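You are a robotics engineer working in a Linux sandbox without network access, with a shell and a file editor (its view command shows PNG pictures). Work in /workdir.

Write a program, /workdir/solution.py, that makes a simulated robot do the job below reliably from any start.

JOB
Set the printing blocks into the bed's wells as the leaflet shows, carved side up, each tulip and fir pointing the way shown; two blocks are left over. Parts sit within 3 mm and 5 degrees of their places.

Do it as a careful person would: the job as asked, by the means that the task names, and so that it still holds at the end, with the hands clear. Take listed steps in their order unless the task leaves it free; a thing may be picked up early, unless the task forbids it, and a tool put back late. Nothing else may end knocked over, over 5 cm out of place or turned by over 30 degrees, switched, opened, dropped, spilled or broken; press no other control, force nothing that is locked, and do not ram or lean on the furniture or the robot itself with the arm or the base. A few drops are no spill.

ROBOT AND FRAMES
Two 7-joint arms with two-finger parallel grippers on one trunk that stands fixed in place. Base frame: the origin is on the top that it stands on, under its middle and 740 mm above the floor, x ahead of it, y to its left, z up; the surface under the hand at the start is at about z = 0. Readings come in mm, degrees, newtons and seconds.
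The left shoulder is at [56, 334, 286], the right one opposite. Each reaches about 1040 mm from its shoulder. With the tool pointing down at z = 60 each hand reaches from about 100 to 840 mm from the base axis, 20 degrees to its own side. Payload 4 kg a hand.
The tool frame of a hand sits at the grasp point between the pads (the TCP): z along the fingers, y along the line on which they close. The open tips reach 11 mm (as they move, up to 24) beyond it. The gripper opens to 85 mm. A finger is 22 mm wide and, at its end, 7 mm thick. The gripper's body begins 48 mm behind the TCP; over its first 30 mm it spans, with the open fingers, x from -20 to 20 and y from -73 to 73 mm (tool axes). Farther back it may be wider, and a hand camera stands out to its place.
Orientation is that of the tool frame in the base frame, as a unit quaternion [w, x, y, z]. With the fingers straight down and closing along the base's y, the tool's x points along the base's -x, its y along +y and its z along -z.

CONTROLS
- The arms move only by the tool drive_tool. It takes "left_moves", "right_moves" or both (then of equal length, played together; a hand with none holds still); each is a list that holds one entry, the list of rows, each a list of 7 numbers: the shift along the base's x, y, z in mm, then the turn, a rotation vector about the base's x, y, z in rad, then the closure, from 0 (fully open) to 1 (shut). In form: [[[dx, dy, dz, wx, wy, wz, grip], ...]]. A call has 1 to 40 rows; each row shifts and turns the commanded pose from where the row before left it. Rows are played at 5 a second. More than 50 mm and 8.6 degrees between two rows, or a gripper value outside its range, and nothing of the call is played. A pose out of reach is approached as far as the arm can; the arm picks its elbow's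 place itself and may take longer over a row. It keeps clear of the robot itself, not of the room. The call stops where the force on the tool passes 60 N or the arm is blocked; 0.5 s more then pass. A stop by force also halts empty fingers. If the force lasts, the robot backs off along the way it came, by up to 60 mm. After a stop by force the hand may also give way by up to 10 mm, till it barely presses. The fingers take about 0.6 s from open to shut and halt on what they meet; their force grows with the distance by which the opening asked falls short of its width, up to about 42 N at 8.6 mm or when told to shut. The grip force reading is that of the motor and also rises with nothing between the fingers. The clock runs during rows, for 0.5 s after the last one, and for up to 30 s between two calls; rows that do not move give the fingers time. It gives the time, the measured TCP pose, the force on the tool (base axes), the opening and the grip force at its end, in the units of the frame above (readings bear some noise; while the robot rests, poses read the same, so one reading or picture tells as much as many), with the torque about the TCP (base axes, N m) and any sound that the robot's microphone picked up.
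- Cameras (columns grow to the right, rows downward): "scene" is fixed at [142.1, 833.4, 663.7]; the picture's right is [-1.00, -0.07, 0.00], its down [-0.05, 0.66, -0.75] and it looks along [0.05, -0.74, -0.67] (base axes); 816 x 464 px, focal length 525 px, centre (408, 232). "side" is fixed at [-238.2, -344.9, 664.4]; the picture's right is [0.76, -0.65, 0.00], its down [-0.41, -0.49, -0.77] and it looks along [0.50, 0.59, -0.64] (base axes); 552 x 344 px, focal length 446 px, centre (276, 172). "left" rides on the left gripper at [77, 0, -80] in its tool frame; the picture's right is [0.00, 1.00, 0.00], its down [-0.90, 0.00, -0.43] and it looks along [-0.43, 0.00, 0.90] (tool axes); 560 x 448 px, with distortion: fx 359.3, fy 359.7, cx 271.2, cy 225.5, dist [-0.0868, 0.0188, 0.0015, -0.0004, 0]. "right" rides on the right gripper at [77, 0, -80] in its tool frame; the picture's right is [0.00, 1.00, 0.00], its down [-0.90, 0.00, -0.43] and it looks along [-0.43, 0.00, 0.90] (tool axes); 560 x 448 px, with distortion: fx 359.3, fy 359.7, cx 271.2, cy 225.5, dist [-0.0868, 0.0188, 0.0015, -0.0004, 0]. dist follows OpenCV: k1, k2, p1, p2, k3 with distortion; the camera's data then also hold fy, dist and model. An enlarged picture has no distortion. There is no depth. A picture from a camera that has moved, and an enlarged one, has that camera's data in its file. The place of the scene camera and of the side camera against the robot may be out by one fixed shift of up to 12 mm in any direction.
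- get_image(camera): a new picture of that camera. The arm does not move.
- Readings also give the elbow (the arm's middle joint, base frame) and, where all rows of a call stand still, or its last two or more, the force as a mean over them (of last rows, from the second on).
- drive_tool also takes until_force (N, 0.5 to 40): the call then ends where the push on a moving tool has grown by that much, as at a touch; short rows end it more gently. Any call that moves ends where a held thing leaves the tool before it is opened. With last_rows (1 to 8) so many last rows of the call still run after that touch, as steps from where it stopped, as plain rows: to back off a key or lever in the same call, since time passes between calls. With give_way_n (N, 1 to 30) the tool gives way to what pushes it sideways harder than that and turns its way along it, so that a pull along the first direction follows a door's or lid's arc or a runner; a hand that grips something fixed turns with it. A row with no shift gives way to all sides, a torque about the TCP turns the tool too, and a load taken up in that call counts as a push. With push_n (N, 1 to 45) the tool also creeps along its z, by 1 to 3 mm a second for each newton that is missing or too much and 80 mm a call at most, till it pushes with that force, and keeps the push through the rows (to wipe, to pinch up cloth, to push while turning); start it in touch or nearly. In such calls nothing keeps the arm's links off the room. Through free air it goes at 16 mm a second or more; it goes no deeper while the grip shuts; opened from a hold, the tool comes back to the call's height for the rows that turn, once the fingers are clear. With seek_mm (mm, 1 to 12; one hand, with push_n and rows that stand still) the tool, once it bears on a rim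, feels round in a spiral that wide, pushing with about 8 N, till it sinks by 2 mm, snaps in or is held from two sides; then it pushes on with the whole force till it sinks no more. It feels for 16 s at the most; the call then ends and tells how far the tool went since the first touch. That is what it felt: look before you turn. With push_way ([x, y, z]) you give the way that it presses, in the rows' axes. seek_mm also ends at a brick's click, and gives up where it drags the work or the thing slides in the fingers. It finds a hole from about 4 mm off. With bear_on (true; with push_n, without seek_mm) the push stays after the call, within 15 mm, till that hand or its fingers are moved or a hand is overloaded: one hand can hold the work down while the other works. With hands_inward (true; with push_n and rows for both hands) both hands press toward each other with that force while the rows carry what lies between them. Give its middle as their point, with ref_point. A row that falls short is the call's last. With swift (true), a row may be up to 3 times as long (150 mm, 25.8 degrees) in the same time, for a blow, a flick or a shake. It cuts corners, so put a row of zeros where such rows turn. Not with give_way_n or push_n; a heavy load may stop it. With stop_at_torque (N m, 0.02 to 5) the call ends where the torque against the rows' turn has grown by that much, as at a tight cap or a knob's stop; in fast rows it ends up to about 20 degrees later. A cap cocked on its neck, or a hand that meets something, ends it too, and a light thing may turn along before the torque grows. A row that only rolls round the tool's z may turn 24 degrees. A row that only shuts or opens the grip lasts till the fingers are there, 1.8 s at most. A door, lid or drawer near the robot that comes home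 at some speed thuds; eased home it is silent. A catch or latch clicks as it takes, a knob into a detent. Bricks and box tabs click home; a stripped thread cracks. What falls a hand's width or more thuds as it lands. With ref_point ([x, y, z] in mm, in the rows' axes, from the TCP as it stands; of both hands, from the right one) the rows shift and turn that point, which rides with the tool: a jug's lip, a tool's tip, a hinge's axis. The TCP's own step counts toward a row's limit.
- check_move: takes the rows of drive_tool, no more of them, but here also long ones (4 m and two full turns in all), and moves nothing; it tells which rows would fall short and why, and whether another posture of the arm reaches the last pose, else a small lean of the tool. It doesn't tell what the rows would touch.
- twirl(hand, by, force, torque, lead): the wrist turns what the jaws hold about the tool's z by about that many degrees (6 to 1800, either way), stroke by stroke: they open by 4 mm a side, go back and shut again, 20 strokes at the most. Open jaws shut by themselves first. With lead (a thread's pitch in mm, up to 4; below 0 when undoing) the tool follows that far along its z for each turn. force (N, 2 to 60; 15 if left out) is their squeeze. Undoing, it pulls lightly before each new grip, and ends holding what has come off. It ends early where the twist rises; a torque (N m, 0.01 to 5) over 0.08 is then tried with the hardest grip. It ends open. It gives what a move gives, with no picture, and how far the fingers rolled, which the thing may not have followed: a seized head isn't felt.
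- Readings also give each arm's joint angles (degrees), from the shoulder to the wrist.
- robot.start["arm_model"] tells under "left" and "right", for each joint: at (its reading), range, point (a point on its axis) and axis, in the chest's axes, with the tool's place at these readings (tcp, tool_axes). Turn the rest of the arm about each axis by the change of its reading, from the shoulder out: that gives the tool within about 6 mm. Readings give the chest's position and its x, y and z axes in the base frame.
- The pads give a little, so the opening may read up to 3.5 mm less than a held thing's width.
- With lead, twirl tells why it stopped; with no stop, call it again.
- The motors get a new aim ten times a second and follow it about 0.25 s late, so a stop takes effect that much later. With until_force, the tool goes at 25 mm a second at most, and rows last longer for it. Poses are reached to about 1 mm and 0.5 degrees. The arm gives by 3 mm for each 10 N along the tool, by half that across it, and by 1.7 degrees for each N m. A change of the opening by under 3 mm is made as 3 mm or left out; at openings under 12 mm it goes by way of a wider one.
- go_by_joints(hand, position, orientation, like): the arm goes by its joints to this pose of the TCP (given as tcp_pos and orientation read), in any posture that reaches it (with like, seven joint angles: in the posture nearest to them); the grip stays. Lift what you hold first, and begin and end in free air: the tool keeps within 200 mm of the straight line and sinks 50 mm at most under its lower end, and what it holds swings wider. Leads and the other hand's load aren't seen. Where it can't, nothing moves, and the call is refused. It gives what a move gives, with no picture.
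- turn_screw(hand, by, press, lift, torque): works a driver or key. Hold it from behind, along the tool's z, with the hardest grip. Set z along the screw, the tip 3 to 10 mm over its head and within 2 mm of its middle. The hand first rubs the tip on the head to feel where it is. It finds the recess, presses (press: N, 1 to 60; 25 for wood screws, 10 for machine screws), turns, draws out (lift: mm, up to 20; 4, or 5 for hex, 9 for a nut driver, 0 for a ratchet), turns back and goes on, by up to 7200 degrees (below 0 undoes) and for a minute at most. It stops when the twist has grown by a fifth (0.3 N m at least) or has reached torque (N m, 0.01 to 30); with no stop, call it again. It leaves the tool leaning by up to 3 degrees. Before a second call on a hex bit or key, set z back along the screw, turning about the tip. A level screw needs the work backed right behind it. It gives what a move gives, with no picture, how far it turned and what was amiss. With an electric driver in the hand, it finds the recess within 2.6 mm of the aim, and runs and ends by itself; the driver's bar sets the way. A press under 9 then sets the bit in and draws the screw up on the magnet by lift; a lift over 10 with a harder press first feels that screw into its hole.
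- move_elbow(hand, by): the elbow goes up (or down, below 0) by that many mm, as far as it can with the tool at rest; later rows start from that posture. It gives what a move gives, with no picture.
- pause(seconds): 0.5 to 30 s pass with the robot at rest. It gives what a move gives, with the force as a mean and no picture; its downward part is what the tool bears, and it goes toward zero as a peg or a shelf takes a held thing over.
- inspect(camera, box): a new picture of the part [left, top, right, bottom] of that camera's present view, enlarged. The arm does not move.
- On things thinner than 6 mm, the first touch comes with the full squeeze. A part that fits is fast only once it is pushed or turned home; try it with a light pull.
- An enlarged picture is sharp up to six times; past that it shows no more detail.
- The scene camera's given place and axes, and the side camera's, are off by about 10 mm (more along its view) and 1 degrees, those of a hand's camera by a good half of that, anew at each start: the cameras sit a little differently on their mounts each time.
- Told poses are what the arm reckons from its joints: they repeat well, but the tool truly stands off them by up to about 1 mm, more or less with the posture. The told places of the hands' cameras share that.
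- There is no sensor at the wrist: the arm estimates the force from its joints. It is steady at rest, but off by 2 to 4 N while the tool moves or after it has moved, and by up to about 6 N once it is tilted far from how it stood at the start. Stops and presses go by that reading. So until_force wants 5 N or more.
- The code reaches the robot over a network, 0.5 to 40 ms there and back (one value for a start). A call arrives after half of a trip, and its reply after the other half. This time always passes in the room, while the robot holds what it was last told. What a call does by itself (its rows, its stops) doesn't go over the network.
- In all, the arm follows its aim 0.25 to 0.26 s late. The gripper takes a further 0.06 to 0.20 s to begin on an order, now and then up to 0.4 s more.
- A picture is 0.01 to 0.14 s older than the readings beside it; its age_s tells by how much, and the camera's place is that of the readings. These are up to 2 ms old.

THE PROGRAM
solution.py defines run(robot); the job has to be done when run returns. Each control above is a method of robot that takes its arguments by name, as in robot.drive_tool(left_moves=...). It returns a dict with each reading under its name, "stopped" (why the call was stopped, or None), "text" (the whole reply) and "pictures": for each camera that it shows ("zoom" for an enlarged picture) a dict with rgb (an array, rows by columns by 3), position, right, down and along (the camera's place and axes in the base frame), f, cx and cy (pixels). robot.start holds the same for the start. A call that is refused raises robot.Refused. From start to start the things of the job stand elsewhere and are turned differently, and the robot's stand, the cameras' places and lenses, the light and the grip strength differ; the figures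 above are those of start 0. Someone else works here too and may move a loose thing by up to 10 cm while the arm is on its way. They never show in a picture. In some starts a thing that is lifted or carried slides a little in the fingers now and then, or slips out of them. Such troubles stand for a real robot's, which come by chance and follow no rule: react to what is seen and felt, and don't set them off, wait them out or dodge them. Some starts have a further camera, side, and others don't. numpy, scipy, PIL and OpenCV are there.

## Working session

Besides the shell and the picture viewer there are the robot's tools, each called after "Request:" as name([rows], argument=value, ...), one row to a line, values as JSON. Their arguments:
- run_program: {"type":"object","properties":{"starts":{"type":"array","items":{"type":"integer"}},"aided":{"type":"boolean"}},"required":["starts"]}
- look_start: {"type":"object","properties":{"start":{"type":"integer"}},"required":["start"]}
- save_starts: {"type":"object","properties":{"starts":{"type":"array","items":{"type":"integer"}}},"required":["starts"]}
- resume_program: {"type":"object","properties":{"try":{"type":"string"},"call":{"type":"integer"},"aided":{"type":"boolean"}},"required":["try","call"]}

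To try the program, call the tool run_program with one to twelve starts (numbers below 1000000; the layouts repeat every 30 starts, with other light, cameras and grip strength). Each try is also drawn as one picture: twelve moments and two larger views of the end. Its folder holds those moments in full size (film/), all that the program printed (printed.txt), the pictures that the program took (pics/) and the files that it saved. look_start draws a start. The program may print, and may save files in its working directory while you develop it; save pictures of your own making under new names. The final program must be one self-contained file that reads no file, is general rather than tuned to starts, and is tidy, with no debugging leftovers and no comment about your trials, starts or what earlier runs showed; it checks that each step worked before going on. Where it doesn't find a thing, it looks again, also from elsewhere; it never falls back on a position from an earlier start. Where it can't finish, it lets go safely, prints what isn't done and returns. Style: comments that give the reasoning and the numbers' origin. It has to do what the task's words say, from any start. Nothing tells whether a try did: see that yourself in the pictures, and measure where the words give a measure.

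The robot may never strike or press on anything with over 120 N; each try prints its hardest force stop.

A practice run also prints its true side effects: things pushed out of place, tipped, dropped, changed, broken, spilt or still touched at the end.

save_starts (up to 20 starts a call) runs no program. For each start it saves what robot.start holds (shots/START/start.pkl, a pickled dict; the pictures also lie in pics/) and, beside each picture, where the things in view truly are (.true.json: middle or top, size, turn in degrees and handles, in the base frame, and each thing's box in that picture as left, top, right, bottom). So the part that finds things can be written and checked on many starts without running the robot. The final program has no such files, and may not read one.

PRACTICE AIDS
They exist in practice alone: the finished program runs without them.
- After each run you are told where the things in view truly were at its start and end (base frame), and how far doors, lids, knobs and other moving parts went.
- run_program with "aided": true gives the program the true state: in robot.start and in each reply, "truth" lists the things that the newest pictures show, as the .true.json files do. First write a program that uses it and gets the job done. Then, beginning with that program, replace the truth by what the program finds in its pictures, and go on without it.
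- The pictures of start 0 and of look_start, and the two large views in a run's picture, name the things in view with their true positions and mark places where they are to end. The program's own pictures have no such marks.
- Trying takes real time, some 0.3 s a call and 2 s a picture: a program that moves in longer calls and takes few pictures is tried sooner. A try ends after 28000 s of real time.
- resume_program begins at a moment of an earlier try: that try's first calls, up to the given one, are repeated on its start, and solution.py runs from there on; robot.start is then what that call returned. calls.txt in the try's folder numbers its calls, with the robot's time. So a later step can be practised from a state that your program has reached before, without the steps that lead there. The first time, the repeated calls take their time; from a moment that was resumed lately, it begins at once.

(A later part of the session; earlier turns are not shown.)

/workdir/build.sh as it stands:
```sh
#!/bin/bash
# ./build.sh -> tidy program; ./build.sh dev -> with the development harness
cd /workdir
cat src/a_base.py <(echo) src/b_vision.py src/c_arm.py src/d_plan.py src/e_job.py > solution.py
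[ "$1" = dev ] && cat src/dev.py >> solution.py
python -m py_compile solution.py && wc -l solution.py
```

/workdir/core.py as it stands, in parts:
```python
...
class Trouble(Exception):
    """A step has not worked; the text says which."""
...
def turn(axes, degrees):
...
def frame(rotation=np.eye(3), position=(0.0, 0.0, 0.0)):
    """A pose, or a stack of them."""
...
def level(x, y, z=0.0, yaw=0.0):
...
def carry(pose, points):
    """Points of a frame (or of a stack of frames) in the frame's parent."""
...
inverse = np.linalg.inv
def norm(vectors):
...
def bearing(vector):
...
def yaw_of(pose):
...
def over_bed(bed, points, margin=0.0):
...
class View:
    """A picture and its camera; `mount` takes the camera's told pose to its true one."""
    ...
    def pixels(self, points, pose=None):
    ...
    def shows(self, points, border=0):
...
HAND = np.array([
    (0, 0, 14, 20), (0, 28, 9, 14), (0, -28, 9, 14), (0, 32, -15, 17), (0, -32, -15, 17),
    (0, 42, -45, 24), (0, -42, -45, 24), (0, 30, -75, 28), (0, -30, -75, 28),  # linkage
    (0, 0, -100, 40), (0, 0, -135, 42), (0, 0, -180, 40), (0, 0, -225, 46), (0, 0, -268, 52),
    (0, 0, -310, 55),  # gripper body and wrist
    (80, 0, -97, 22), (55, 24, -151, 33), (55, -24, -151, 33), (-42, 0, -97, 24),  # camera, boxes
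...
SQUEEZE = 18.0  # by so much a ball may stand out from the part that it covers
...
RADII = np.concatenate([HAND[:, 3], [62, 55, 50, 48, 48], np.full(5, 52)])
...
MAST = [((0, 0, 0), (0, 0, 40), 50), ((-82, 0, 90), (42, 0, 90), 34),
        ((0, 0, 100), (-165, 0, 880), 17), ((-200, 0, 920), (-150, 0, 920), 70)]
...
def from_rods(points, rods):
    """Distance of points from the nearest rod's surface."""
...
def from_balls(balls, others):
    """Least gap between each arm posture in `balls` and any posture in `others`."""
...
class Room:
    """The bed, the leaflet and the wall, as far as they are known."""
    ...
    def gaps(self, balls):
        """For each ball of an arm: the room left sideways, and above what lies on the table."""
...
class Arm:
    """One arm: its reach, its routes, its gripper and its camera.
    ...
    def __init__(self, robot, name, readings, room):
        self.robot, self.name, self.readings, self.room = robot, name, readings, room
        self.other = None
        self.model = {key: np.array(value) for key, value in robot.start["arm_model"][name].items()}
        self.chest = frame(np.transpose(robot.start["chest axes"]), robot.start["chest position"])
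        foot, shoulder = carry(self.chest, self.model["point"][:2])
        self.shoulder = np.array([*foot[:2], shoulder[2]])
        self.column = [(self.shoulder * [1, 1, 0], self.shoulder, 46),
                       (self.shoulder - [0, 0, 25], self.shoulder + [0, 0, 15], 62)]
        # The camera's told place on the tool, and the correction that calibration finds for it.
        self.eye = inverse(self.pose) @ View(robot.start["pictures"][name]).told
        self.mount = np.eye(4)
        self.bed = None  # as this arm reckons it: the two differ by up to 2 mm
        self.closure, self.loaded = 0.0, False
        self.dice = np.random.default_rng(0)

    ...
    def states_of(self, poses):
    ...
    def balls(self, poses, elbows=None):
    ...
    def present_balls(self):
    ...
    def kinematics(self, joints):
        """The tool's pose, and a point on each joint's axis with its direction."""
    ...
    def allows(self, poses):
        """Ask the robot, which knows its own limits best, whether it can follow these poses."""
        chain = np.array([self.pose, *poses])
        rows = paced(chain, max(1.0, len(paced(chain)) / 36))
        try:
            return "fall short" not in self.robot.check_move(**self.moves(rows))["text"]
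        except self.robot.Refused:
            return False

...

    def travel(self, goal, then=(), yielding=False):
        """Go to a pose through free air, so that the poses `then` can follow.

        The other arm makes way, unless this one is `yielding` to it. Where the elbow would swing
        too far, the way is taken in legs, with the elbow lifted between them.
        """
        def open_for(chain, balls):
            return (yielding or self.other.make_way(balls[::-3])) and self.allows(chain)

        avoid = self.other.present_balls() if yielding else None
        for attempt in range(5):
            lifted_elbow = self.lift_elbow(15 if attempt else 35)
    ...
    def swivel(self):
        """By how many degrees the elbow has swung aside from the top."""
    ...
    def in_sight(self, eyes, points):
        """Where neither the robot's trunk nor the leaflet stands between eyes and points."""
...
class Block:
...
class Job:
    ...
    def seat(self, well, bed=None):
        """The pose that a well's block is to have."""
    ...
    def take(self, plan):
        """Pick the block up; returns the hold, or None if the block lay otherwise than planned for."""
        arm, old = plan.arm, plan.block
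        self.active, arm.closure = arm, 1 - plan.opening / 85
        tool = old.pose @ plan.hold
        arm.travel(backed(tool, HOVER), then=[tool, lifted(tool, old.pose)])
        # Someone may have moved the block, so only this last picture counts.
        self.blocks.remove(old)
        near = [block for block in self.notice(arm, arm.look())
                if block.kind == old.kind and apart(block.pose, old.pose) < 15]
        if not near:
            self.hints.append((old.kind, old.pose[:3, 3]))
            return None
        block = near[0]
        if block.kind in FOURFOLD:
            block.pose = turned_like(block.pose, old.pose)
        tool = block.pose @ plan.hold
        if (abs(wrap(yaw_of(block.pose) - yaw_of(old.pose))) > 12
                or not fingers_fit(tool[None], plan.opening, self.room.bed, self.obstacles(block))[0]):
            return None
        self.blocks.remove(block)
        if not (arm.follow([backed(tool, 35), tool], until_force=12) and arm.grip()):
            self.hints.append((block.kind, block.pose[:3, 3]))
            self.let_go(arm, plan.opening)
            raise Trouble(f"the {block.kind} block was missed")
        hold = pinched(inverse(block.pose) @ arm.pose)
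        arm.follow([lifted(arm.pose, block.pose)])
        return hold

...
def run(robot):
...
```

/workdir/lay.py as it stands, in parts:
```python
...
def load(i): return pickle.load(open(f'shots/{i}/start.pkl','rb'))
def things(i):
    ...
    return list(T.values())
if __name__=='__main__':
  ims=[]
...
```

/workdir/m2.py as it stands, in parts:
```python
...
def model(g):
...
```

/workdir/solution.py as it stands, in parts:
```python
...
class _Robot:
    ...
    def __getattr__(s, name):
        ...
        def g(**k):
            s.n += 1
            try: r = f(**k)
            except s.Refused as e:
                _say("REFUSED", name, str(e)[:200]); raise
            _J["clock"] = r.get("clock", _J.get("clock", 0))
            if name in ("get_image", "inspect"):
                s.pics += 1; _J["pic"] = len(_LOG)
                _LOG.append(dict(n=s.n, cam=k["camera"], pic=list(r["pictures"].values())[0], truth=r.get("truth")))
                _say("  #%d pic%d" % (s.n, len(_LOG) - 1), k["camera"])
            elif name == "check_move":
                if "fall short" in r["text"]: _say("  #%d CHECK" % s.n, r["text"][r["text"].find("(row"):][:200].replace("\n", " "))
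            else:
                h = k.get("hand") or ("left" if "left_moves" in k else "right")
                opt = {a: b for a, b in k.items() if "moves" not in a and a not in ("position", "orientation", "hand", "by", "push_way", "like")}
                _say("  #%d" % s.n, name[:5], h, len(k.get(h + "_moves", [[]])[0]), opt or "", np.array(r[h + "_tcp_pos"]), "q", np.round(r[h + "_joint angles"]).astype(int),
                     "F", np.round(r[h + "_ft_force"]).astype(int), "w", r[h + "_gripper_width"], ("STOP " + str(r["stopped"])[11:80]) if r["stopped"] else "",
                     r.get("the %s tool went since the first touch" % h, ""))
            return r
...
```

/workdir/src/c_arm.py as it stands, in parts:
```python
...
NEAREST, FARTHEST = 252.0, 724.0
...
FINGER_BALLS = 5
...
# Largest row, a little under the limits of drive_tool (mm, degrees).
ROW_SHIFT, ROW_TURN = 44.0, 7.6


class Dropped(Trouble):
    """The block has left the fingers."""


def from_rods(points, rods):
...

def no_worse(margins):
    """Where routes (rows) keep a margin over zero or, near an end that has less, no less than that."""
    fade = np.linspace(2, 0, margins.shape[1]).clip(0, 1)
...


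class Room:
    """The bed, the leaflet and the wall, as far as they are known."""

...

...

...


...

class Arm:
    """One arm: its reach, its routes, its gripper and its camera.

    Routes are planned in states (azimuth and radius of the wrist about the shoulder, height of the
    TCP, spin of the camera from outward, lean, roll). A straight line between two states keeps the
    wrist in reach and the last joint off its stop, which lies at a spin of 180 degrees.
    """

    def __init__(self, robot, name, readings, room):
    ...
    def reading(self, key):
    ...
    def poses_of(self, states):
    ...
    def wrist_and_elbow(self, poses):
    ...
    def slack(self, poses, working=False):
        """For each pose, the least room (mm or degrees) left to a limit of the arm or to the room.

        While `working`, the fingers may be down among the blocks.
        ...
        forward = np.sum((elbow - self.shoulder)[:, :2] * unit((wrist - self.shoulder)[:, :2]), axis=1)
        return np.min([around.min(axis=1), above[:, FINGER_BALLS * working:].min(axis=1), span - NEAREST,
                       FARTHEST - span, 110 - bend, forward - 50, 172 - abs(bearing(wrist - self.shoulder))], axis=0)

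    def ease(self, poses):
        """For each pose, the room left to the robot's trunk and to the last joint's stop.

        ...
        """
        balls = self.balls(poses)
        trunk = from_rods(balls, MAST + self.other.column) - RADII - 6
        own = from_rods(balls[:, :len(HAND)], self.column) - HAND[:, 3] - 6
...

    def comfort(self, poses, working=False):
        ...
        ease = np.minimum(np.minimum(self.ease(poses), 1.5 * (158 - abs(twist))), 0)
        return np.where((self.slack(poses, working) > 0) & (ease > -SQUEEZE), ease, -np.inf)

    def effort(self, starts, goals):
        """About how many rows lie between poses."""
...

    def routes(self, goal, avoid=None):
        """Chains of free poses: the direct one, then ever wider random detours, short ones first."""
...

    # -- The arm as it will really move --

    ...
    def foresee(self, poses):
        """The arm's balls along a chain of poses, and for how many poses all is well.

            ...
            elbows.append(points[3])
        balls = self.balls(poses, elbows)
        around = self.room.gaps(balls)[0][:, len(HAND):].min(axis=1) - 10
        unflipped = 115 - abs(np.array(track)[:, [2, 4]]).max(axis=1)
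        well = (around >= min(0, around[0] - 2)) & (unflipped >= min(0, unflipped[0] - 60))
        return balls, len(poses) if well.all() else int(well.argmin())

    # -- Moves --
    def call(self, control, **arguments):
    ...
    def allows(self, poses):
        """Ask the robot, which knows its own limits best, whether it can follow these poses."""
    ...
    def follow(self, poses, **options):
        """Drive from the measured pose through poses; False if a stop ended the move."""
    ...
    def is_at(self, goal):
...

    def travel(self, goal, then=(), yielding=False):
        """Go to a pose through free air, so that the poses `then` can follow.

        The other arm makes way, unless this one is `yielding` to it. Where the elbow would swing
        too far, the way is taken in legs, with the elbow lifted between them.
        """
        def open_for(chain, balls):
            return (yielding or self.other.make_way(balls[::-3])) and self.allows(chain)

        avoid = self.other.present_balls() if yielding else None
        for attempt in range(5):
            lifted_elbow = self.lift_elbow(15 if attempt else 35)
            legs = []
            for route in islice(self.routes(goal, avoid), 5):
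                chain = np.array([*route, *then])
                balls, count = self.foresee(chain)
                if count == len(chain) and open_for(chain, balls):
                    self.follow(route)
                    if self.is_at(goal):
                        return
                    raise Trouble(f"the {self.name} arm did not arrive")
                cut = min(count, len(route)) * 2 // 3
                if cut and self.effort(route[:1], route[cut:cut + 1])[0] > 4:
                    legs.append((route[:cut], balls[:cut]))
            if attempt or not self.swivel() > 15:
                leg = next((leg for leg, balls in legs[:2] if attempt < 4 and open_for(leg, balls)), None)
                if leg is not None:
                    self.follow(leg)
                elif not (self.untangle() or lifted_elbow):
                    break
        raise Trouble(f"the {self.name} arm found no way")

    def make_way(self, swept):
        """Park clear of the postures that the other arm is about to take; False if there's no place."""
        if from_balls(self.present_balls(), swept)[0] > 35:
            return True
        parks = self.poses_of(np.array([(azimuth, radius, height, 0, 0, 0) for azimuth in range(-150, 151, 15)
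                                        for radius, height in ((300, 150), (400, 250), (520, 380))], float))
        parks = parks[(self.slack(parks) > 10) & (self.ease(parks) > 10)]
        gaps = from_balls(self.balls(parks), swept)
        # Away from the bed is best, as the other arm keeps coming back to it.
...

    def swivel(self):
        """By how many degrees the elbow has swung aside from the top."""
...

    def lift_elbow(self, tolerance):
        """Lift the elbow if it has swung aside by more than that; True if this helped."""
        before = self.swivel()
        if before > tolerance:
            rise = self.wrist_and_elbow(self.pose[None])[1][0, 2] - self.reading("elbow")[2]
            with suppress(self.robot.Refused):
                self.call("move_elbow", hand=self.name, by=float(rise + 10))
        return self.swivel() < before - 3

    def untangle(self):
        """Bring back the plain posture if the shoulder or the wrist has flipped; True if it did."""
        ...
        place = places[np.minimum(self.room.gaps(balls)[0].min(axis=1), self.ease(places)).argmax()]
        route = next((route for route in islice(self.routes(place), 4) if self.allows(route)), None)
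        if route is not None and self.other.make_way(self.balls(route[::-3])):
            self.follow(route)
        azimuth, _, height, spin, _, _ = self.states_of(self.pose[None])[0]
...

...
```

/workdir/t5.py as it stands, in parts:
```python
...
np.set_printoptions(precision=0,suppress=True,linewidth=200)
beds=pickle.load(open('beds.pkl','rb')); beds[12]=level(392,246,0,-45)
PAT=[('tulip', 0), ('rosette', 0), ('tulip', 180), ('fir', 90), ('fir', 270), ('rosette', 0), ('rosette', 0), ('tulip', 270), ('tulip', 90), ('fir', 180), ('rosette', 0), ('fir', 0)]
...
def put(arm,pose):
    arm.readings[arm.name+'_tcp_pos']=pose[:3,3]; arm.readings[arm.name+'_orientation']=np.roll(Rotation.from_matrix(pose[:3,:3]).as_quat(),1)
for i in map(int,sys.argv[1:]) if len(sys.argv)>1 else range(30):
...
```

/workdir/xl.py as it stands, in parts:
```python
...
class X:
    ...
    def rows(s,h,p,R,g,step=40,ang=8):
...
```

```bash
cd /workdir && ./build.sh && cp solution.py core.py && cat > fake.py <<'E'
# kinematic stand-in for the robot, with perception taken from the truth
import sys,time,pickle,numpy as np,cv2
import core
from core import *
from lay import load,things
np.set_printoptions(precision=0,suppress=True,linewidth=220)
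beds=pickle.load(open('beds.pkl','rb')); beds[12]=level(392,246,0,-45)
PAT=[('tulip', 0), ('rosette', 0), ('tulip', 180), ('fir', 90), ('fir', 270), ('rosette', 0), ('rosette', 0), ('tulip', 270), ('tulip', 90), ('fir', 180), ('rosette', 0), ('fir', 0)]
class Refused(Exception): pass
class Fake:
    Refused=Refused
    def __init__(s,i,verbose=False):
        s.start=load(i); s.verbose=verbose; s.clock=0; s.calls=0; s.checks=0
        T=things(i%30); L=[t for t in T if t['name']=='leaflet'][0]
        s.leaflet=level(*L['centre'][:2],0,L['yaw']+90)@level(-96,0); s.bed=beds[i%30]
        s.blocks=[]
        for b in T:
            if 'block' in b['name'] and not any(norm(o.pose[:2,3]-b['centre'][:2])<20 for o in s.blocks): s.blocks.append(Block(b['name'].split()[0],level(*b['centre'][:2],0,b['yaw']+90),100))
        s.room=Room(); s.room.bed=s.bed; s.room.leaflet=s.leaflet; s.room.margin=0
        s.r={k:v for k,v in s.start.items() if k!='pictures'}
        s.arm={n:Arm(s,n,s.r,s.room) for n in('left','right')}; s.arm['left'].other=s.arm['right']; s.arm['right'].other=s.arm['left']
        s.q={n:np.array(s.r[n+'_joint angles'],float) for n in s.arm}; s.held={n:None for n in s.arm}
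        s.worst={'room':999,'arms':999,'swivel':0}; s.notes=[]
        for n in s.arm: s.update(n)
    def update(s,n):
        T,pts,_=s.arm[n].kinematics(s.q[n])
        s.r[n+'_tcp_pos']=T[:3,3].tolist(); s.r[n+'_orientation']=np.roll(Rotation.from_matrix(T[:3,:3]).as_quat(),1).tolist()
        s.r[n+'_joint angles']=s.q[n].tolist(); s.r[n+'_elbow']=pts[3].tolist()
        if s.held[n]: s.held[n][0].pose=T@s.held[n][1]
    def ik(s,n,q,pose,its=3):
        for _ in range(its):
            T,p,a=s.arm[n].kinematics(q); J=np.vstack([np.cross(a,T[:3,3]-p).T/1000,a.T])
            e=np.r_[(pose[:3,3]-T[:3,3])/1000,cv2.Rodrigues(pose[:3,:3]@T[:3,:3].T)[0][:,0]]
            q=q+np.degrees(J.T@np.linalg.solve(J@J.T+1e-5*np.eye(6),e))
        return q
    def fault(s,n,q,pose):
        a=s.arm[n]; T,p,_=a.kinematics(q); R=a.model['range']
        if norm(T[:3,3]-pose[:3,3])>2: return 'reach'
        if (q<R[:,0]).any() or (q>R[:,1]).any(): return 'joint %s'%q
        B=a.balls(T[None],[p[3]])
        if (from_rods(B,MAST+a.other.column)-RADII).min()<-SQUEEZE/2-3: return 'trunk'
        if (from_rods(B[:,:len(HAND)],a.column)-HAND[:,3]).min()<-SQUEEZE/2-3: return 'own'
        if from_balls(B,a.other.present_balls())[0]<0: return 'other arm'
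    def play(s,n,rows,commit):
        a=s.arm[n]; pose=a.pose; q=s.q[n]
        assert 1<=len(rows)<=40
        for k,row in enumerate(rows):
            if commit and (norm(np.array(row[:3]))>50 or norm(np.array(row[3:6]))>np.radians(8.6)): raise Refused('row too long')
            steps=max(1,int(norm(np.array(row[:3]))/30),int(norm(np.array(row[3:6]))/0.1))
            for _ in range(steps):
                pose=frame(Rotation.from_rotvec(np.array(row[3:6])/steps).as_matrix()@pose[:3,:3],pose[:3,3]+np.array(row[:3])/steps)
                q=s.ik(n,q,pose); f=s.fault(n,q,pose)
                if f: return 'row %d %s'%(k,f)
                if commit: s.q[n]=q; s.update(n); s.watch(n)
    def watch(s,n):
        a=s.arm[n]; B=a.present_balls(); g,ab=s.room.gaps(B)
        s.worst['room']=min(s.worst['room'],g.min()); s.worst['arms']=min(s.worst['arms'],from_balls(B,a.other.present_balls())[0]); s.worst['swivel']=max(s.worst['swivel'],a.swivel())
    def say(s,*a):
        if s.verbose: print('%5.0f'%s.clock,*a)
    def reply(s,stopped=None): s.calls+=1; return dict(s.r,stopped=stopped,text='',clock=s.clock)
    def check_move(s,**k):
        (key,(rows,)),=k.items(); f=s.play(key.split('_')[0],rows,False); s.checks+=1
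        if f: s.say('  CHECK',key,f)
        return {'text':'fall short' if f else 'ok'}
    def drive_tool(s,**k):
        key=[x for x in k if x.endswith('_moves')][0]; n=key.split('_')[0]; rows=k[key][0]; a=s.arm[n]
        if 'until_force' in k and s.held[n]: rows=rows+[[0,0,3,0,0,0,1]]
        f=s.play(n,rows,True); s.clock+=0.2*len(rows)+0.6
        if f: s.notes.append('blocked '+f)
        g=rows[-1][6]
        if g<1: s.held[n]=None; s.r[n+'_gripper_width']=85*(1-g)
        elif not s.held[n]:
            b=min(s.blocks,key=lambda b:norm(carry(b.pose,(0,0,12))-carry(a.pose,(0,0,16))))
            ok=norm(carry(b.pose,(0,0,12))-carry(a.pose,(0,0,16)))<15
            s.held[n]=(b,inverse(a.pose)@b.pose) if ok else None; s.r[n+'_gripper_width']=38 if ok else 0
        if len(rows)>4: s.say('  drive',n,len(rows),a.states_of(a.pose[None])[0],'q',s.q[n],'sw %.0f'%a.swivel(),f or '')
        return s.reply(f)
    def move_elbow(s,hand,by):
        a=s.arm[hand]; pose=a.pose; z0=s.r[hand+'_elbow'][2]; s.clock+=2
        for _ in range(200):
            if a.swivel()<12 or s.r[hand+'_elbow'][2]-z0>by: break
            T,p,ax=a.kinematics(s.q[hand]); J=np.vstack([np.cross(ax,T[:3,3]-p).T/1000,ax.T]); nv=np.linalg.svd(J)[2][-1]
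            q=max((s.ik(hand,s.q[hand]+d*nv,pose,2) for d in(-2,2)),key=lambda q:a.kinematics(q)[1][3,2])
            if s.fault(hand,q,pose): break
            s.q[hand]=q; s.update(hand); s.watch(hand)
        s.say('  elbow',hand,s.q[hand],'sw %.0f'%a.swivel()); return s.reply()
    def go_by_joints(s,hand,position,orientation,like):
        q=s.ik(hand,np.array(like),s.arm[hand].pose,30); s.clock+=abs(q-s.q[hand]).max()/20; s.q[hand]=q; s.update(hand); s.notes.append('joints'); s.say('  joints',hand,q); return s.reply()
    def get_image(s,camera):
        p=dict(s.start['pictures'][camera])
        if camera in s.arm:
            c=s.arm[camera].pose@s.arm[camera].eye; p.update(position=c[:3,3],right=c[:3,0],down=c[:3,1],along=c[:3,2])
        return {'pictures':{camera:p,'zoom':p}}
    def inspect(s,camera,box): return s.get_image(camera)
def stub(F,rng):
    off=level(*rng.normal(size=2)*10,0,rng.normal()*1.5); loff=level(*rng.normal(size=2)*15,0,rng.normal()*2)
    core.find_bed=lambda *a:F.bed@off
    core.with_brass_ahead=lambda v,b:b
    core.find_wells=lambda v,b:F.bed
    core.fit_bed=lambda v,b,*a:(F.bed,np.eye(4),999)
    core.find_leaflet=lambda v,b:F.leaflet@(loff if len(v)<6 else np.eye(4))
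    core.read_panel=lambda *a:PAT
    def visible(job,view,p):
        px=view.pixels(p); a=job.arms[0]; eye=view.pose[:3,3]
        fixed=eye[2]>640
        ok=view.shows(p,15)&a.in_sight(eye,p)
        return ok if fixed else ok&((px[...,1]<0.7*view.size[1])|(abs(px[...,0]-271)<60))
    def motifs_in(job,view):
        for b in F.blocks:
            p=carry(b.pose,(0,0,26))
            if visible(job,view,p) and not any(norm(job.seat(w)[:3,3]-b.pose[:3,3])<8 for w in job.filled): yield b.kind,b,p
    Job.motifs_in=motifs_in
    Job.identify=lambda job,view,kind,b:level(*b.pose[:2,3],0 if b.pose[2,3]<6 else 12,yaw_of(b.pose))
    def sample(view,image,points):
        ok=view.shows(points)
        if image=='table':
            ok=ok&~over_bed(F.bed,points)&(carry(inverse(F.bed),points)[...,0]>-420)
            for b in F.blocks: ok=ok&(norm(points[...,:2]-b.pose[:2,3])>24)
        else: ok=ok&over_bed(F.bed,points)
        return ok*1.0
    View.sample=sample; View.masks={'table':'table','brown':'brown'}
    Job.measure_held=lambda job,arm,view,kind,hold:hold
    Job.sits_in=lambda job,view,well,bed:any(norm(job.seat(well)[:3,3]-b.pose[:3,3])<5 for b in F.blocks)
def trial(i,verbose=False,seed=0):
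    F=Fake(i,verbose); stub(F,np.random.default_rng(i+100*seed)); t=time.time(); said=[]
    core.print=lambda m:(said.append(m),F.say(m))
    tr=Arm.travel; fails=[0]
    def travel(a,goal,*x,**k):
        F.say('travel',a.name,a.states_of(a.pose[None])[0],'->',a.states_of(goal[None])[0],k.get('yielding',''))
        try: return tr(a,goal,*x,**k)
        except Trouble as e: fails[0]+=1; F.say('  TROUBLE',e); raise
    Arm.travel=travel
    try: run(F)
    finally: Arm.travel=tr
    print(i,'OK ' if said[-1].startswith('All') else 'BAD','sim %.0f cpu %.0f calls %d checks %d noway %d'%(F.clock,time.time()-t,F.calls,F.checks,fails[0]),{k:round(v) for k,v in F.worst.items()},F.notes[:4],[m[:60] for m in said[:-1][:2]],len(said)-1,flush=True)
    return F
if __name__=='__main__':
    v='-v' in sys.argv; ids=[int(a) for a in sys.argv[1:] if a!='-v']
    for i in ids or range(30): trial(i,v)
E
timeout 100 python fake.py -v 7 2>&1 | head -40
```

```text
1569 solution.py
    0 travel left [ -37.  605.  289. -143.    0.    0.] -> [-62. 493. 197. -73.   0.   0.] 
    2   drive left 9 [-62. 493. 197. -73.   0.  -0.] q [64. 30.  2. 87. -1. 63. 74.] sw 0 
    2 travel left [-62. 493. 197. -73.   0.  -0.] -> [-65. 313. 181. -10. -25.   0.] 
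    5   drive left 11 [-65. 313. 181. -10. -25.   0.] q [ 72.  14.   9. 124. -22.  19.  31.] sw 1 
    5 travel left [-65. 313. 181. -10. -25.   0.] -> [-64. 638. 197.   4.   0.   0.] 
    7   drive left 7 [-64. 638. 197.   4.   0.   0.] q [ 71.  51.  21.  48. -17.  83.   4.] sw 15 
    7 travel left [-64. 638. 197.   4.   0.   0.] -> [-77. 542. 181.  77. -25.   0.] 
   10   drive left 11 [-77. 542. 181.  77. -25.  -0.] q [103.  46.  49.  81. -12.  55. -62.] sw 34 
   10 travel right [ -28.  414.  343. -152.   -0.   -0.] -> [ 43. 321. 199. -73.   0.   0.] 
   10 travel left [-77. 542. 181.  77. -25.  -0.] -> [-135.  520.  380.    0.    0.    0.] True
   12   elbow left [ 89.  40.  20.  80.  14.  55. -81.] sw 12
   12   TROUBLE the left arm found no way
   12 travel left [-77. 542. 181.  77. -25.  -0.] -> [150. 300. 150.   0.   0.   0.] True
   12   TROUBLE the left arm found no way
   12 travel left [-77. 542. 181.  77. -25.  -0.] -> [-150.  520.  380.    0.    0.    0.] True
   12   TROUBLE the left arm found no way
   12 travel left [-77. 542. 181.  77. -25.  -0.] -> [135. 300. 150.   0.   0.   0.] True
   12   TROUBLE the left arm found no way
   12 travel left [-77. 542. 181.  77. -25.  -0.] -> [-135.  520.  380.    0.    0.    0.] True
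   12   TROUBLE the left arm found no way
   12 travel left [-77. 542. 181.  77. -25.  -0.] -> [150. 300. 150.   0.   0.   0.] True
   12   TROUBLE the left arm found no way
   12 travel left [-77. 542. 181.  77. -25.  -0.] -> [-150.  520.  380.    0.    0.    0.] True
   12   TROUBLE the left arm found no way
   12 travel left [-77. 542. 181.  77. -25.  -0.] -> [135. 300. 150.   0.   0.   0.] True
   12   TROUBLE the left arm found no way
   12 travel left [-77. 542. 181.  77. -25.  -0.] -> [-135.  520.  380.    0.    0.    0.] True
   12   TROUBLE the left arm found no way
   12 travel left [-77. 542. 181.  77. -25.  -0.] -> [150. 300. 150.   0.   0.   0.] True
   12   TROUBLE the left arm found no way
   12 travel left [-77. 542. 181.  77. -25.  -0.] -> [-150.  520.  380.    0.    0.    0.] True
   12   TROUBLE the left arm found no way
   12 travel left [-77. 542. 181.  77. -25.  -0.] -> [135. 300. 150.   0.   0.   0.] True
   12   TROUBLE the left arm found no way
   12 travel left [-77. 542. 181.  77. -25.  -0.] -> [-135.  520.  380.    0.    0.    0.] True
   12   TROUBLE the left arm found no way
   12 travel left [-77. 542. 181.  77. -25.  -0.] -> [150. 300. 150.   0.   0.   0.] True
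   12   TROUBLE the left arm found no way
   12 travel left [-77. 542. 181.  77. -25.  -0.] -> [-150.  520.  380.    0.    0.    0.] True
   12   TROUBLE the left arm found no way
```

```bash
cd /workdir && python - <<'E'
import re
s=open('src/c_arm.py').read()
# remove no_worse
a=s.index('def no_worse'); b=s.index('class Room')
s=s[:a]+s[b:]
s=s.replace('''ROW_SHIFT, ROW_TURN = 44.0, 7.6
''','''ROW_SHIFT, ROW_TURN = 44.0, 7.6
# Routes are planned in states: azimuth and radius of the wrist about the shoulder, height of the
# TCP, spin of the camera from outward, lean and roll. A straight line between two states keeps the
# wrist in reach and the last joint off its stop, which lies at a spin of 180 degrees.
STATE_RANGE = (-170, 200, 70, -155, -35, 0), (170, 700, 480, 155, 30, 0)
STATE_ROW = np.array([6, ROW_SHIFT, ROW_SHIFT, 9, ROW_TURN, ROW_TURN])  # about one row of each
''')
s=s.replace('''class Arm:
    """One arm: its reach, its routes, its gripper and its camera.

    Routes are planned in states (azimuth and radius of the wrist about the shoulder, height of the
    TCP, spin of the camera from outward, lean, roll). A straight line between two states keeps the
    wrist in reach and the last joint off its stop, which lies at a spin of 180 degrees.
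    """
''','''def rows_between(states, others):
    return norm((states[:, None] - others) / STATE_ROW)


def along_trail(trail, count):
    """So many evenly spread states along a chain of straight lines."""
    clock = np.cumsum([0, *norm(np.diff(trail, axis=0) / STATE_ROW) + 1e-9])
    return np.column_stack([np.interp(np.linspace(0, clock[-1], count), clock, values) for values in trail.T])


def tips_of(tree):
    return np.array([trail[-1] for trail in tree])


def grow(tree, aims, free):
    """Add to a tree (a list of trails) a free step of up to eight rows toward each aim."""
    nearest = rows_between(aims, tips_of(tree)).argmin(axis=1)
    starts = tips_of(tree)[nearest]
    steps = (aims - starts) / np.maximum(norm((aims - starts) / STATE_ROW) / 8, 1)[:, None]
    lines = starts[:, None] + np.linspace(0.1, 1, 10)[:, None] * steps[:, None]
    reached = free(lines).cumprod(axis=1).sum(axis=1)
    tree += [np.vstack([tree[index], line[count - 1]]) for index, line, count in zip(nearest, lines, reached) if count]


def straightened(trail, free):
    """A trail with its corners cut as far as is free, from both ends in turn."""
    for _ in range(4):
        knots = np.vstack([trail[:1], np.stack([(trail[:-1] + trail[1:]) / 2, trail[1:]], axis=1).reshape(-1, 6)])
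        kept = [0]
        while kept[-1] < len(knots) - 1:
            clear = free(np.linspace(knots[kept[-1]], knots[kept[-1] + 1:], 30, axis=1)).all(axis=1)
            kept.append(kept[-1] + 1 + np.flatnonzero(clear).max(initial=0))
        trail = knots[kept[::-1]]
    return trail


class Arm:
    """One arm: its reach, its routes, its gripper and its camera."""
''')
s=s.replace('''        """For each pose, the least room (mm or degrees) left to a limit of the arm or to the room.
''','''        """For each pose, the room (mm or degrees) left to each limit of the arm and of the room.
''')
s=s.replace('''        return np.min([around.min(axis=1), above[:, FINGER_BALLS * working:].min(axis=1), span - NEAREST,
                       FARTHEST - span, 110 - bend, forward - 50, 172 - abs(bearing(wrist - self.shoulder))], axis=0)
''','''        return np.column_stack([around.min(axis=1), above[:, FINGER_BALLS * working:].min(axis=1), span - NEAREST,
                                FARTHEST - span, 110 - bend, forward - 50, 172 - abs(bearing(wrist - self.shoulder))])
''')
s=s.replace('''    def ease(self, poses):
''','''    def ease(self, poses, elbows=None):
''').replace('''        balls = self.balls(poses)
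        trunk =''','''        balls = self.balls(poses, elbows)
        trunk =''')
s=s.replace("np.where((self.slack(poses, working) > 0) & (ease","np.where((self.slack(poses, working).min(axis=1) > 0) & (ease")
a=s.index('    def routes('); b=s.index('    # -- The arm as it will really move')
s=s[:a]+'''    def free_test(self, ends, wary):
        """A test that passes states with room to all limits, and to the other arm if `wary`.

        Near an end that lacks some room, a state may lack as much.
        """
        def margins(states):
            poses = self.poses_of(states)
            columns = [self.slack(poses), self.ease(poses)]
            if wary:
                columns.append(from_balls(self.balls(poses), self.other.present_balls()) - 25)
            return np.column_stack(columns)

        def free(states):
            flat = states.reshape(-1, 6)
            least = (np.clip(2 - rows_between(flat, ends) / 6, 0, 1)[..., None] * lacking).min(axis=1)
            return np.all(margins(flat) >= least - 2, axis=1).reshape(states.shape[:-1])

        lacking = np.minimum(margins(ends), 0)
        return free

    def aims(self, tree):
        """Random states, half of them close to the tree, for it to find its way out of tight places."""
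        near = self.dice.choice(tips_of(tree), 20) + 3 * STATE_ROW * self.dice.normal(size=(20, 6))
        return np.vstack([np.clip(near, *STATE_RANGE), self.dice.uniform(*STATE_RANGE, size=(20, 6))])

    def route(self, goal, wary, direct=True):
        """A chain of free poses to a goal, or None. Trees grow from both ends till they meet."""
        ends = self.states_of(np.array([self.pose, goal]))
        free = self.free_test(ends, wary)
        if direct and free(along_trail(ends, 50)).all():
            return self.poses_of(along_trail(ends, 50))
        trees = [ends[:1]], [ends[1:]]
        for count in range(30):
            one, other = trees[count % 2], trees[1 - count % 2]
            grow(one, self.aims(one), free)
            grow(other, tips_of(one[-30:]), free)
            lengths = [np.array([norm(np.diff(trail, axis=0) / STATE_ROW).sum() for trail in tree]) for tree in trees]
            totals = np.where(rows_between(*map(tips_of, trees)) < 0.3, np.add.outer(*lengths), np.inf)
            if np.isfinite(totals.min()):
                first, second = np.unravel_index(totals.argmin(), totals.shape)
                trail = np.vstack([trees[0][first], trees[1][second][::-1]])
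                return self.poses_of(along_trail(straightened(trail, free) if direct else trail, 70))
        return None

'''+s[b:]
s=s.replace('''        unflipped = 115 - abs(np.array(track)[:, [2, 4]]).max(axis=1)
        well = (around >= min(0, around[0] - 2)) & (unflipped >= min(0, unflipped[0] - 60))
''','''        unflipped = 115 - abs(np.array(track)[:, [2, 4]]).max(axis=1)
        well = (around >= min(0, around[0] - 2)) & (unflipped >= min(0, unflipped[0] - 60))
        well &= self.ease(poses, elbows) > -SQUEEZE
''')
a=s.index('    def travel('); b=s.index('    def swivel(')
s=s[:a]+'''    def travel(self, goal, then=(), yielding=False):
        """Go to a pose through free air, so that the poses `then` can follow.

        The other arm makes way, unless this one is `yielding` to it. Where the elbow would swing
        too far, the way is taken in legs, with the elbow lifted between them.
        """
        wary, refusals = yielding, 0
        for attempt in range(8):
            self.lift_elbow(15 if attempt else 35)
            route = self.route(goal, wary, direct=refusals < 2)
            if route is None or refusals > 3:
                break
            chain = np.array([*route, *then])
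            balls, count = self.foresee(chain)
            if count < len(chain):
                if not attempt and self.swivel() > 15:
                    continue
                chain = route = route[:min(count, len(route)) * 3 // 4 + 1]
                if self.effort(route[:1], route[-1:])[0] < 2:
                    refusals += not self.untangle()
                    continue
            if not (yielding or self.other.make_way(balls[len(chain) - 1::-3])):
                wary, refusals = True, refusals + 1 + wary
            elif not self.allows(chain):
                refusals += 1
            elif not (self.follow(route) and self.is_at(route[-1])):
                raise Trouble(f"the {self.name} arm did not arrive")
            elif self.is_at(goal):
                return
        raise Trouble(f"the {self.name} arm found no way")

    def make_way(self, swept):
        """Park clear of the postures that the other arm is about to take; False if there's no place."""
        if from_balls(self.present_balls(), swept)[0] > 20:
            return True
        tree = [self.states_of(self.pose[None])]
        free = self.free_test(tree[0], True)
        for _ in range(12):
            grow(tree, self.aims(tree), free)
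        parks = self.poses_of(tips_of(tree))
        gaps = from_balls(self.balls(parks), swept)
        room = np.minimum(self.room.gaps(self.balls(parks))[0].min(axis=1), self.ease(parks))
        # Away from the bed is best, as the other arm keeps coming back to it.
        merit = (np.minimum(gaps, 200) + 0.25 * np.minimum(norm(parks[:, :2, 3] - self.room.bed[:2, 3]), 550)
                 + np.minimum(room, 60) - 3 * self.effort(self.pose[None], parks))
        for index in [index for index in np.argsort(-merit) if gaps[index] > 35][:12:4]:
            with suppress(Trouble):
                self.travel(parks[index], yielding=True)
            if from_balls(self.present_balls(), swept)[0] > 20:
                return True
        return False

'''+s[b:]
a=s.index('    def lift_elbow('); b=s.index('    def untangle(')
s=s[:a]+'''    def lift_elbow(self, tolerance):
        """Lift the elbow if it has swung aside by more than so many degrees."""
        rise = self.wrist_and_elbow(self.pose[None])[1][0, 2] - self.reading("elbow")[2]
        if self.swivel() > tolerance and rise > 6:
            with suppress(self.robot.Refused):
                self.call("move_elbow", hand=self.name, by=float(rise + 10))

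'''+s[b:]
s=s.replace('''        route = next((route for route in islice(self.routes(place), 4) if self.allows(route)), None)
        if route is not None and self.other.make_way(self.balls(route[::-3])):
''','''        route = self.route(place, True)
        if route is not None and self.allows(route):
''')
open('src/c_arm.py','w').write(s)
E
./build.sh && cp solution.py core.py && (timeout 560 python fake.py 1 7 10 20 0 2 3 4 5 6 8 9 > f1.txt 2>&1 & timeout 560 python fake.py $(seq 11 19) 21 22 23 > f2.txt 2>&1; wait; cat f1.txt f2.txt)
```

```text
1623 solution.py
1 OK  sim 229 cpu 16 calls 126 checks 41 noway 0 {'room': 48, 'arms': 47, 'swivel': 41} [] [] 0
7 OK  sim 216 cpu 14 calls 123 checks 38 noway 1 {'room': 36, 'arms': 51, 'swivel': 40} [] [] 0
10 OK  sim 270 cpu 16 calls 135 checks 44 noway 0 {'room': 21, 'arms': 22, 'swivel': 52} [] [] 0
20 BAD sim 316 cpu 107 calls 148 checks 126 noway 29 {'room': 9, 'arms': 22, 'swivel': 72} [] ['The tulip for well 9 has to wait: it has not worked in many ', 'Trying another way, as the left arm found no way.'] 23
0 BAD sim 34 cpu 60 calls 14 checks 12 noway 135 {'room': 133, 'arms': 23, 'swivel': 48} [] ['Stopped: no place to look from can be reached.'] 1
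2 OK  sim 235 cpu 14 calls 125 checks 38 noway 0 {'room': 12, 'arms': 31, 'swivel': 44} [] [] 0
3 OK  sim 235 cpu 16 calls 128 checks 42 noway 0 {'room': 6, 'arms': 38, 'swivel': 51} [] [] 0
4 OK  sim 267 cpu 18 calls 137 checks 45 noway 1 {'room': 9, 'arms': 22, 'swivel': 50} [] ['Trying another way, as the left arm found no way.'] 1
5 OK  sim 227 cpu 17 calls 124 checks 38 noway 1 {'room': 41, 'arms': 24, 'swivel': 41} [] [] 0
6 OK  sim 241 cpu 19 calls 133 checks 44 noway 2 {'room': 48, 'arms': 41, 'swivel': 41} [] ['Trying another way, as the left arm found no way.'] 1
8 OK  sim 229 cpu 15 calls 126 checks 41 noway 0 {'room': 27, 'arms': 43, 'swivel': 45} [] [] 0
9 OK  sim 222 cpu 14 calls 124 checks 37 noway 0 {'room': 56, 'arms': 40, 'swivel': 41} [] [] 0
11 OK  sim 226 cpu 14 calls 127 checks 40 noway 0 {'room': 16, 'arms': 85, 'swivel': 47} [] [] 0
12 OK  sim 206 cpu 14 calls 123 checks 37 noway 0 {'room': 3, 'arms': 78, 'swivel': 43} [] [] 0
13 BAD sim 29 cpu 7 calls 13 checks 12 noway 15 {'room': 83, 'arms': 127, 'swivel': 26} [] ['Stopped: no place to look from can be reached.'] 1
14 OK  sim 286 cpu 22 calls 141 checks 44 noway 0 {'room': 13, 'arms': 54, 'swivel': 49} [] [] 0
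15 BAD sim 29 cpu 7 calls 13 checks 12 noway 15 {'room': 94, 'arms': 193, 'swivel': 45} [] ['Stopped: no place to look from can be reached.'] 1
16 BAD sim 28 cpu 7 calls 13 checks 12 noway 15 {'room': 75, 'arms': 171, 'swivel': 27} [] ['Stopped: no place to look from can be reached.'] 1
17 BAD sim 2 cpu 5 calls 1 checks 0 noway 15 {'room': 129, 'arms': 241, 'swivel': 35} [] ['Stopped: no place to look from can be reached.'] 1
18 BAD sim 31 cpu 7 calls 13 checks 12 noway 15 {'room': 87, 'arms': 46, 'swivel': 29} [] ['Stopped: no place to look from can be reached.'] 1
19 OK  sim 233 cpu 15 calls 134 checks 40 noway 0 {'room': 20, 'arms': 36, 'swivel': 41} [] [] 0
21 OK  sim 238 cpu 16 calls 128 checks 42 noway 0 {'room': 21, 'arms': 69, 'swivel': 42} [] [] 0
22 OK  sim 239 cpu 16 calls 134 checks 42 noway 0 {'room': 0, 'arms': 25, 'swivel': 41} [] [] 0
23 OK  sim 283 cpu 22 calls 149 checks 46 noway 0 {'room': 15, 'arms': 49, 'swivel': 73} [] [] 0
```

```bash
cd /workdir && for i in 0 13 17; do echo == $i; timeout 25 python fake.py -v $i 2>&1 | head -24; done
```

```text
== 0
== 13
    0 travel left [ -28.  433.  320. -152.    0.    0.] -> [-39. 370. 197. -81.   0.   0.] 
    3   drive left 10 [-38. 370. 197. -82.  -0.   0.] q [ 21.  17. -22. 109.   8.  55.  73.] sw 9 
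    3 travel left [-38. 370. 197. -82.  -0.   0.] -> [-45. 330. 197.   0.   0.   0.] 
    6   drive left 12 [-45. 330. 197.   0.  -0.  -0.] q [ 37.  12. -10. 116.   3.  52.  -3.] sw 3 
    6 travel left [-45. 330. 197.   0.  -0.  -0.] -> [-57. 436. 197.  -3.   0.   0.] 
    7   drive left 5 [-57. 436. 197.  -3.   0.   0.] q [ 46.  25. -14.  98.   7.  59.  -3.] sw 8 
    7 travel left [-57. 436. 197.  -3.   0.   0.] -> [-75. 372. 181.  75. -25.   0.] 
   10   drive left 11 [-75. 372. 181.  75. -25.  -0.] q [ 85.  20.  13. 114.  29.  42. -95.] sw 4 
   10 travel right [  9. 422. 264. 171.   0.   0.] -> [ 22. 357. 183.  83. -25.   0.] 
   12   elbow right [-10.  20. -27.  92.   9.  70. 161.] sw 12
   12   TROUBLE the right arm found no way
   12 travel right [  9. 422. 264. 171.   0.   0.] -> [ 38. 384. 195.  67. -12.   0.] 
   12   TROUBLE the right arm found no way
   12 travel right [  9. 422. 264. 171.   0.   0.] -> [ 22. 410. 183.  98. -25.   0.] 
   12   TROUBLE the right arm found no way
   12 travel right [  9. 422. 264. 171.   0.   0.] -> [ 31. 262. 183.  44. -25.  -0.] 
   12   TROUBLE the right arm found no way
   12 travel right [  9. 422. 264. 171.   0.   0.] -> [ 50. 432. 198.  70.   0.   0.] 
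   12   TROUBLE the right arm found no way
   12 travel left [-75. 372. 181.  75. -25.  -0.] -> [-75. 372. 181.  75. -25.   0.] 
   13 travel left [-75. 372. 181.  75. -25.  -0.] -> [-57. 436. 197.  -3.   0.   0.] 
   16   drive left 11 [-57. 436. 197.  -3.  -0.   0.] q [ 47.  25. -14.  98.   7.  59.  -3.] sw 8 
   16 travel left [-57. 436. 197.  -3.  -0.   0.] -> [-45. 330. 197.   0.   0.   0.] 
   18   drive left 5 [-45. 330. 197.   0.   0.   0.] q [ 37.  12. -10. 116.   3.  52.  -3.] sw 4 
== 17
    0 travel left [  -7.  410.  279. -173.    0.    0.] -> [-20. 322. 197. -70.   0.   0.] 
    2   elbow left [-14.  18. -28.  93.   9.  71. 164.] sw 11
    2   TROUBLE the left arm found no way
    2 travel left [  -7.  409.  279. -173.   -0.    0.] -> [ -2. 302. 194. -88. -12.   0.] 
    2   TROUBLE the left arm found no way
    2 travel left [  -7.  409.  279. -173.   -0.    0.] -> [ -20.  321.  197. -100.    0.    0.] 
    2   TROUBLE the left arm found no way
    2 travel left [  -7.  409.  279. -173.   -0.    0.] -> [-37. 345. 193. -68.  12.   0.] 
    2   TROUBLE the left arm found no way
    2 travel left [  -7.  409.  279. -173.   -0.    0.] -> [-20. 323. 197. -40.   0.   0.] 
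    2   TROUBLE the left arm found no way
    2 travel left [  -7.  409.  279. -173.   -0.    0.] -> [-20. 322. 197. -70.   0.   0.] 
    2   TROUBLE the left arm found no way
    2 travel left [  -7.  409.  279. -173.   -0.    0.] -> [ -2. 302. 194. -88. -12.   0.] 
    2   TROUBLE the left arm found no way
    2 travel left [  -7.  409.  279. -173.   -0.    0.] -> [ -20.  321.  197. -100.    0.    0.] 
    2   TROUBLE the left arm found no way
    2 travel left [  -7.  409.  279. -173.   -0.    0.] -> [-37. 345. 193. -68.  12.   0.] 
    2   TROUBLE the left arm found no way
    2 travel left [  -7.  409.  279. -173.   -0.    0.] -> [-20. 323. 197. -40.   0.   0.] 
    2   TROUBLE the left arm found no way
    2 travel left [  -7.  409.  279. -173.   -0.    0.] -> [-20. 322. 197. -70.   0.   0.] 
    2   TROUBLE the left arm found no way
    2 travel left [  -7.  409.  279. -173.   -0.    0.] -> [ -2. 302. 194. -88. -12.   0.] 
```

```bash
cd /workdir && timeout 50 python -u fake.py -v 20 > f3.txt 2>&1; grep -n -B12 -A3 TROUBLE f3.txt | head -70
```

```text
88-  201 travel left [ -80.  535.   81. -130.  -40.    0.] -> [ -80.  535.   81. -130.  -40.    0.] 
89-  203   elbow left [ 72.  52. -13.  87. -22.  69. 140.] sw 12
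90-  204 travel right [120. 318. 103. -28.  -0.  -0.] -> [120. 318. 103. -28.   0.   0.] 
91-  205 travel left [ -80.  535.   81. -130.  -40.    0.] -> [-153.  406.   81.  108.  -40.    0.] 
92-  205 travel right [120. 318. 103. -28.  -0.  -0.] -> [170. 371.  88. -61.  -1.   0.] True
93-  208   drive right 9 [170. 371.  88. -61.  -1.   0.] q [152.  30. -24. 118.  23.  36. -83.] sw 13 
94-  208   CHECK left_moves row 31 joint [177.  31.  52. 126. -15.  28. -59.]
95-  208   CHECK left_moves row 32 joint [179.  40.  51. 122. -13.  21. -58.]
96-  213   drive left 22 [-80. 278.  93.  13. -33.  -0.] q [ 42.  41. -52. 136. -61. -43.  56.] sw 33 
97-  215   elbow left [ 63.  31. -21. 137. -42. -26.  33.] sw 12
98-  215   CHECK left_moves row 33 joint [181.  45.  53. 116.   1.  33. -89.]
99-  215   CHECK left_moves row 34 joint [178.  45.  52. 117.   3.  25. -83.]
100:  215   TROUBLE the left arm found no way
101-  215 travel left [-80. 278.  93.  13. -33.  -0.] -> [-149.  475.   81.  119.  -40.    0.] 
102-  217   drive left 7 [-97. 270.  93.  67. -28.   0.] q [  87.   26.  -13.  138. -100.  -31.   37.] sw 7 
103:  217   TROUBLE the left arm found no way
104-  217 travel right [170. 371.  88. -61.  -1.   0.] -> [ 169.  370.   83. -124.  -40.    0.] 
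105-  217   CHECK right_moves row 7 joint [ 176.   33.   10.  121.   37.   40. -135.]
106-  217   CHECK right_moves row 7 joint [ 176.   33.   10.  121.   37.   40. -135.]
107-  217   CHECK right_moves row 11 joint [ 176.   30.   10.  123.   22.   37. -132.]
108-  217   CHECK right_moves row 7 joint [ 177.   33.   15.  126.   39.   33. -134.]
109:  217   TROUBLE the right arm found no way
110-  217 travel right [170. 371.  88. -61.  -1.   0.] -> [ 162.  429.   83. -132.  -40.    0.] 
111-  220   drive right 14 [ 162.  429.   83. -132.  -40.    0.] q [ 173.   43.   16.  110.   24.   57. -147.] sw 9 
112-  220 travel right [ 162.  429.   83. -132.  -40.    0.] -> [120. 318. 103. -28.   0.   0.] 
113-  223   drive right 12 [120. 318. 103. -28.  -0.  -0.] q [101.  23. -24. 126.  17.  34. -45.] sw 11 
114-  223 travel left [-97. 270.  93.  67. -28.   0.] -> [-153.  406.   81.  108.  -40.    0.] 
115-  223 travel right [120. 318. 103. -28.  -0.  -0.] -> [170. 347. 267. -24.   6.   0.] True
116-  226   drive right 10 [170. 347. 267. -24.   6.  -0.] q [127.  14. -52. 104.   8.  72. -35.] sw 15 
117-  229   drive left 16 [-153.  406.   81.  108.  -40.   -0.] q [ 137.   44.  -24.  114. -118.  -65.   20.] sw 17 
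118-  229 travel right [170. 347. 267. -24.   6.  -0.] -> [120. 318. 103. -28.   0.   0.] 
119-  229 travel left [-153.  406.   81.  108.  -40.   -0.] -> [-170.  486.  196.  106.   -6.   -0.] True
120-  232   drive left 10 [-170.  486.  196.  106.   -6.   -0.] q [ 141.   39.  -49.   87. -145.  -72.   47.] sw 32 
121-  235   drive right 10 [120. 318. 103. -28.  -0.  -0.] q [101.  23. -24. 126.  17.  34. -45.] sw 11 
122-  235 travel left [-170.  486.  196.  106.   -6.   -0.] -> [ -80.  535.   81. -130.  -40.    0.] 
123:  235   TROUBLE the left arm found no way
124-  235 travel right [120. 318. 103. -28.  -0.  -0.] -> [ 169.  370.   83. -124.  -40.    0.] 
125-  235   CHECK right_moves row 9 joint [ 179.   38.   16.  122.   34.   46. -147.]
126-  235   CHECK right_moves row 9 joint [ 179.   38.   16.  122.   34.   46. -147.]
127-  235   CHECK right_moves row 10 joint [ 179.   38.   16.  122.   34.   46. -147.]
128-  237   drive right 11 [ 169.  370.   83. -124.  -40.    0.] q [ 172.   38.    5.  122.   39.   51. -156.] sw 2 
129-  237 travel right [ 169.  370.   83. -124.  -40.    0.] -> [120. 318. 103. -28.   0.   0.] 
130-  240   drive right 11 [120. 318. 103. -28.  -0.  -0.] q [ 96.  25. -31. 126.  22.  35. -51.] sw 14 
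131-  240 travel left [-170.  486.  196.  106.   -6.   -0.] -> [ -80.  535.   81. -130.  -40.    0.] 
132-  242   elbow left [ 158.   31.  -18.   88. -163.  -65.   63.] sw 11
133:  242   TROUBLE the left arm found no way
134-  242 travel left [-170.  486.  196.  106.   -6.   -0.] -> [-153.  406.   81.  108.  -40.    0.] 
135-  242 travel right [120. 318. 103. -28.  -0.  -0.] -> [170. 494. 250. -53. -15.   0.] True
136-  245   drive right 12 [170. 494. 250. -53. -15.  -0.] q [149.  33. -35.  81.  34.  67. -74.] sw 22 
```

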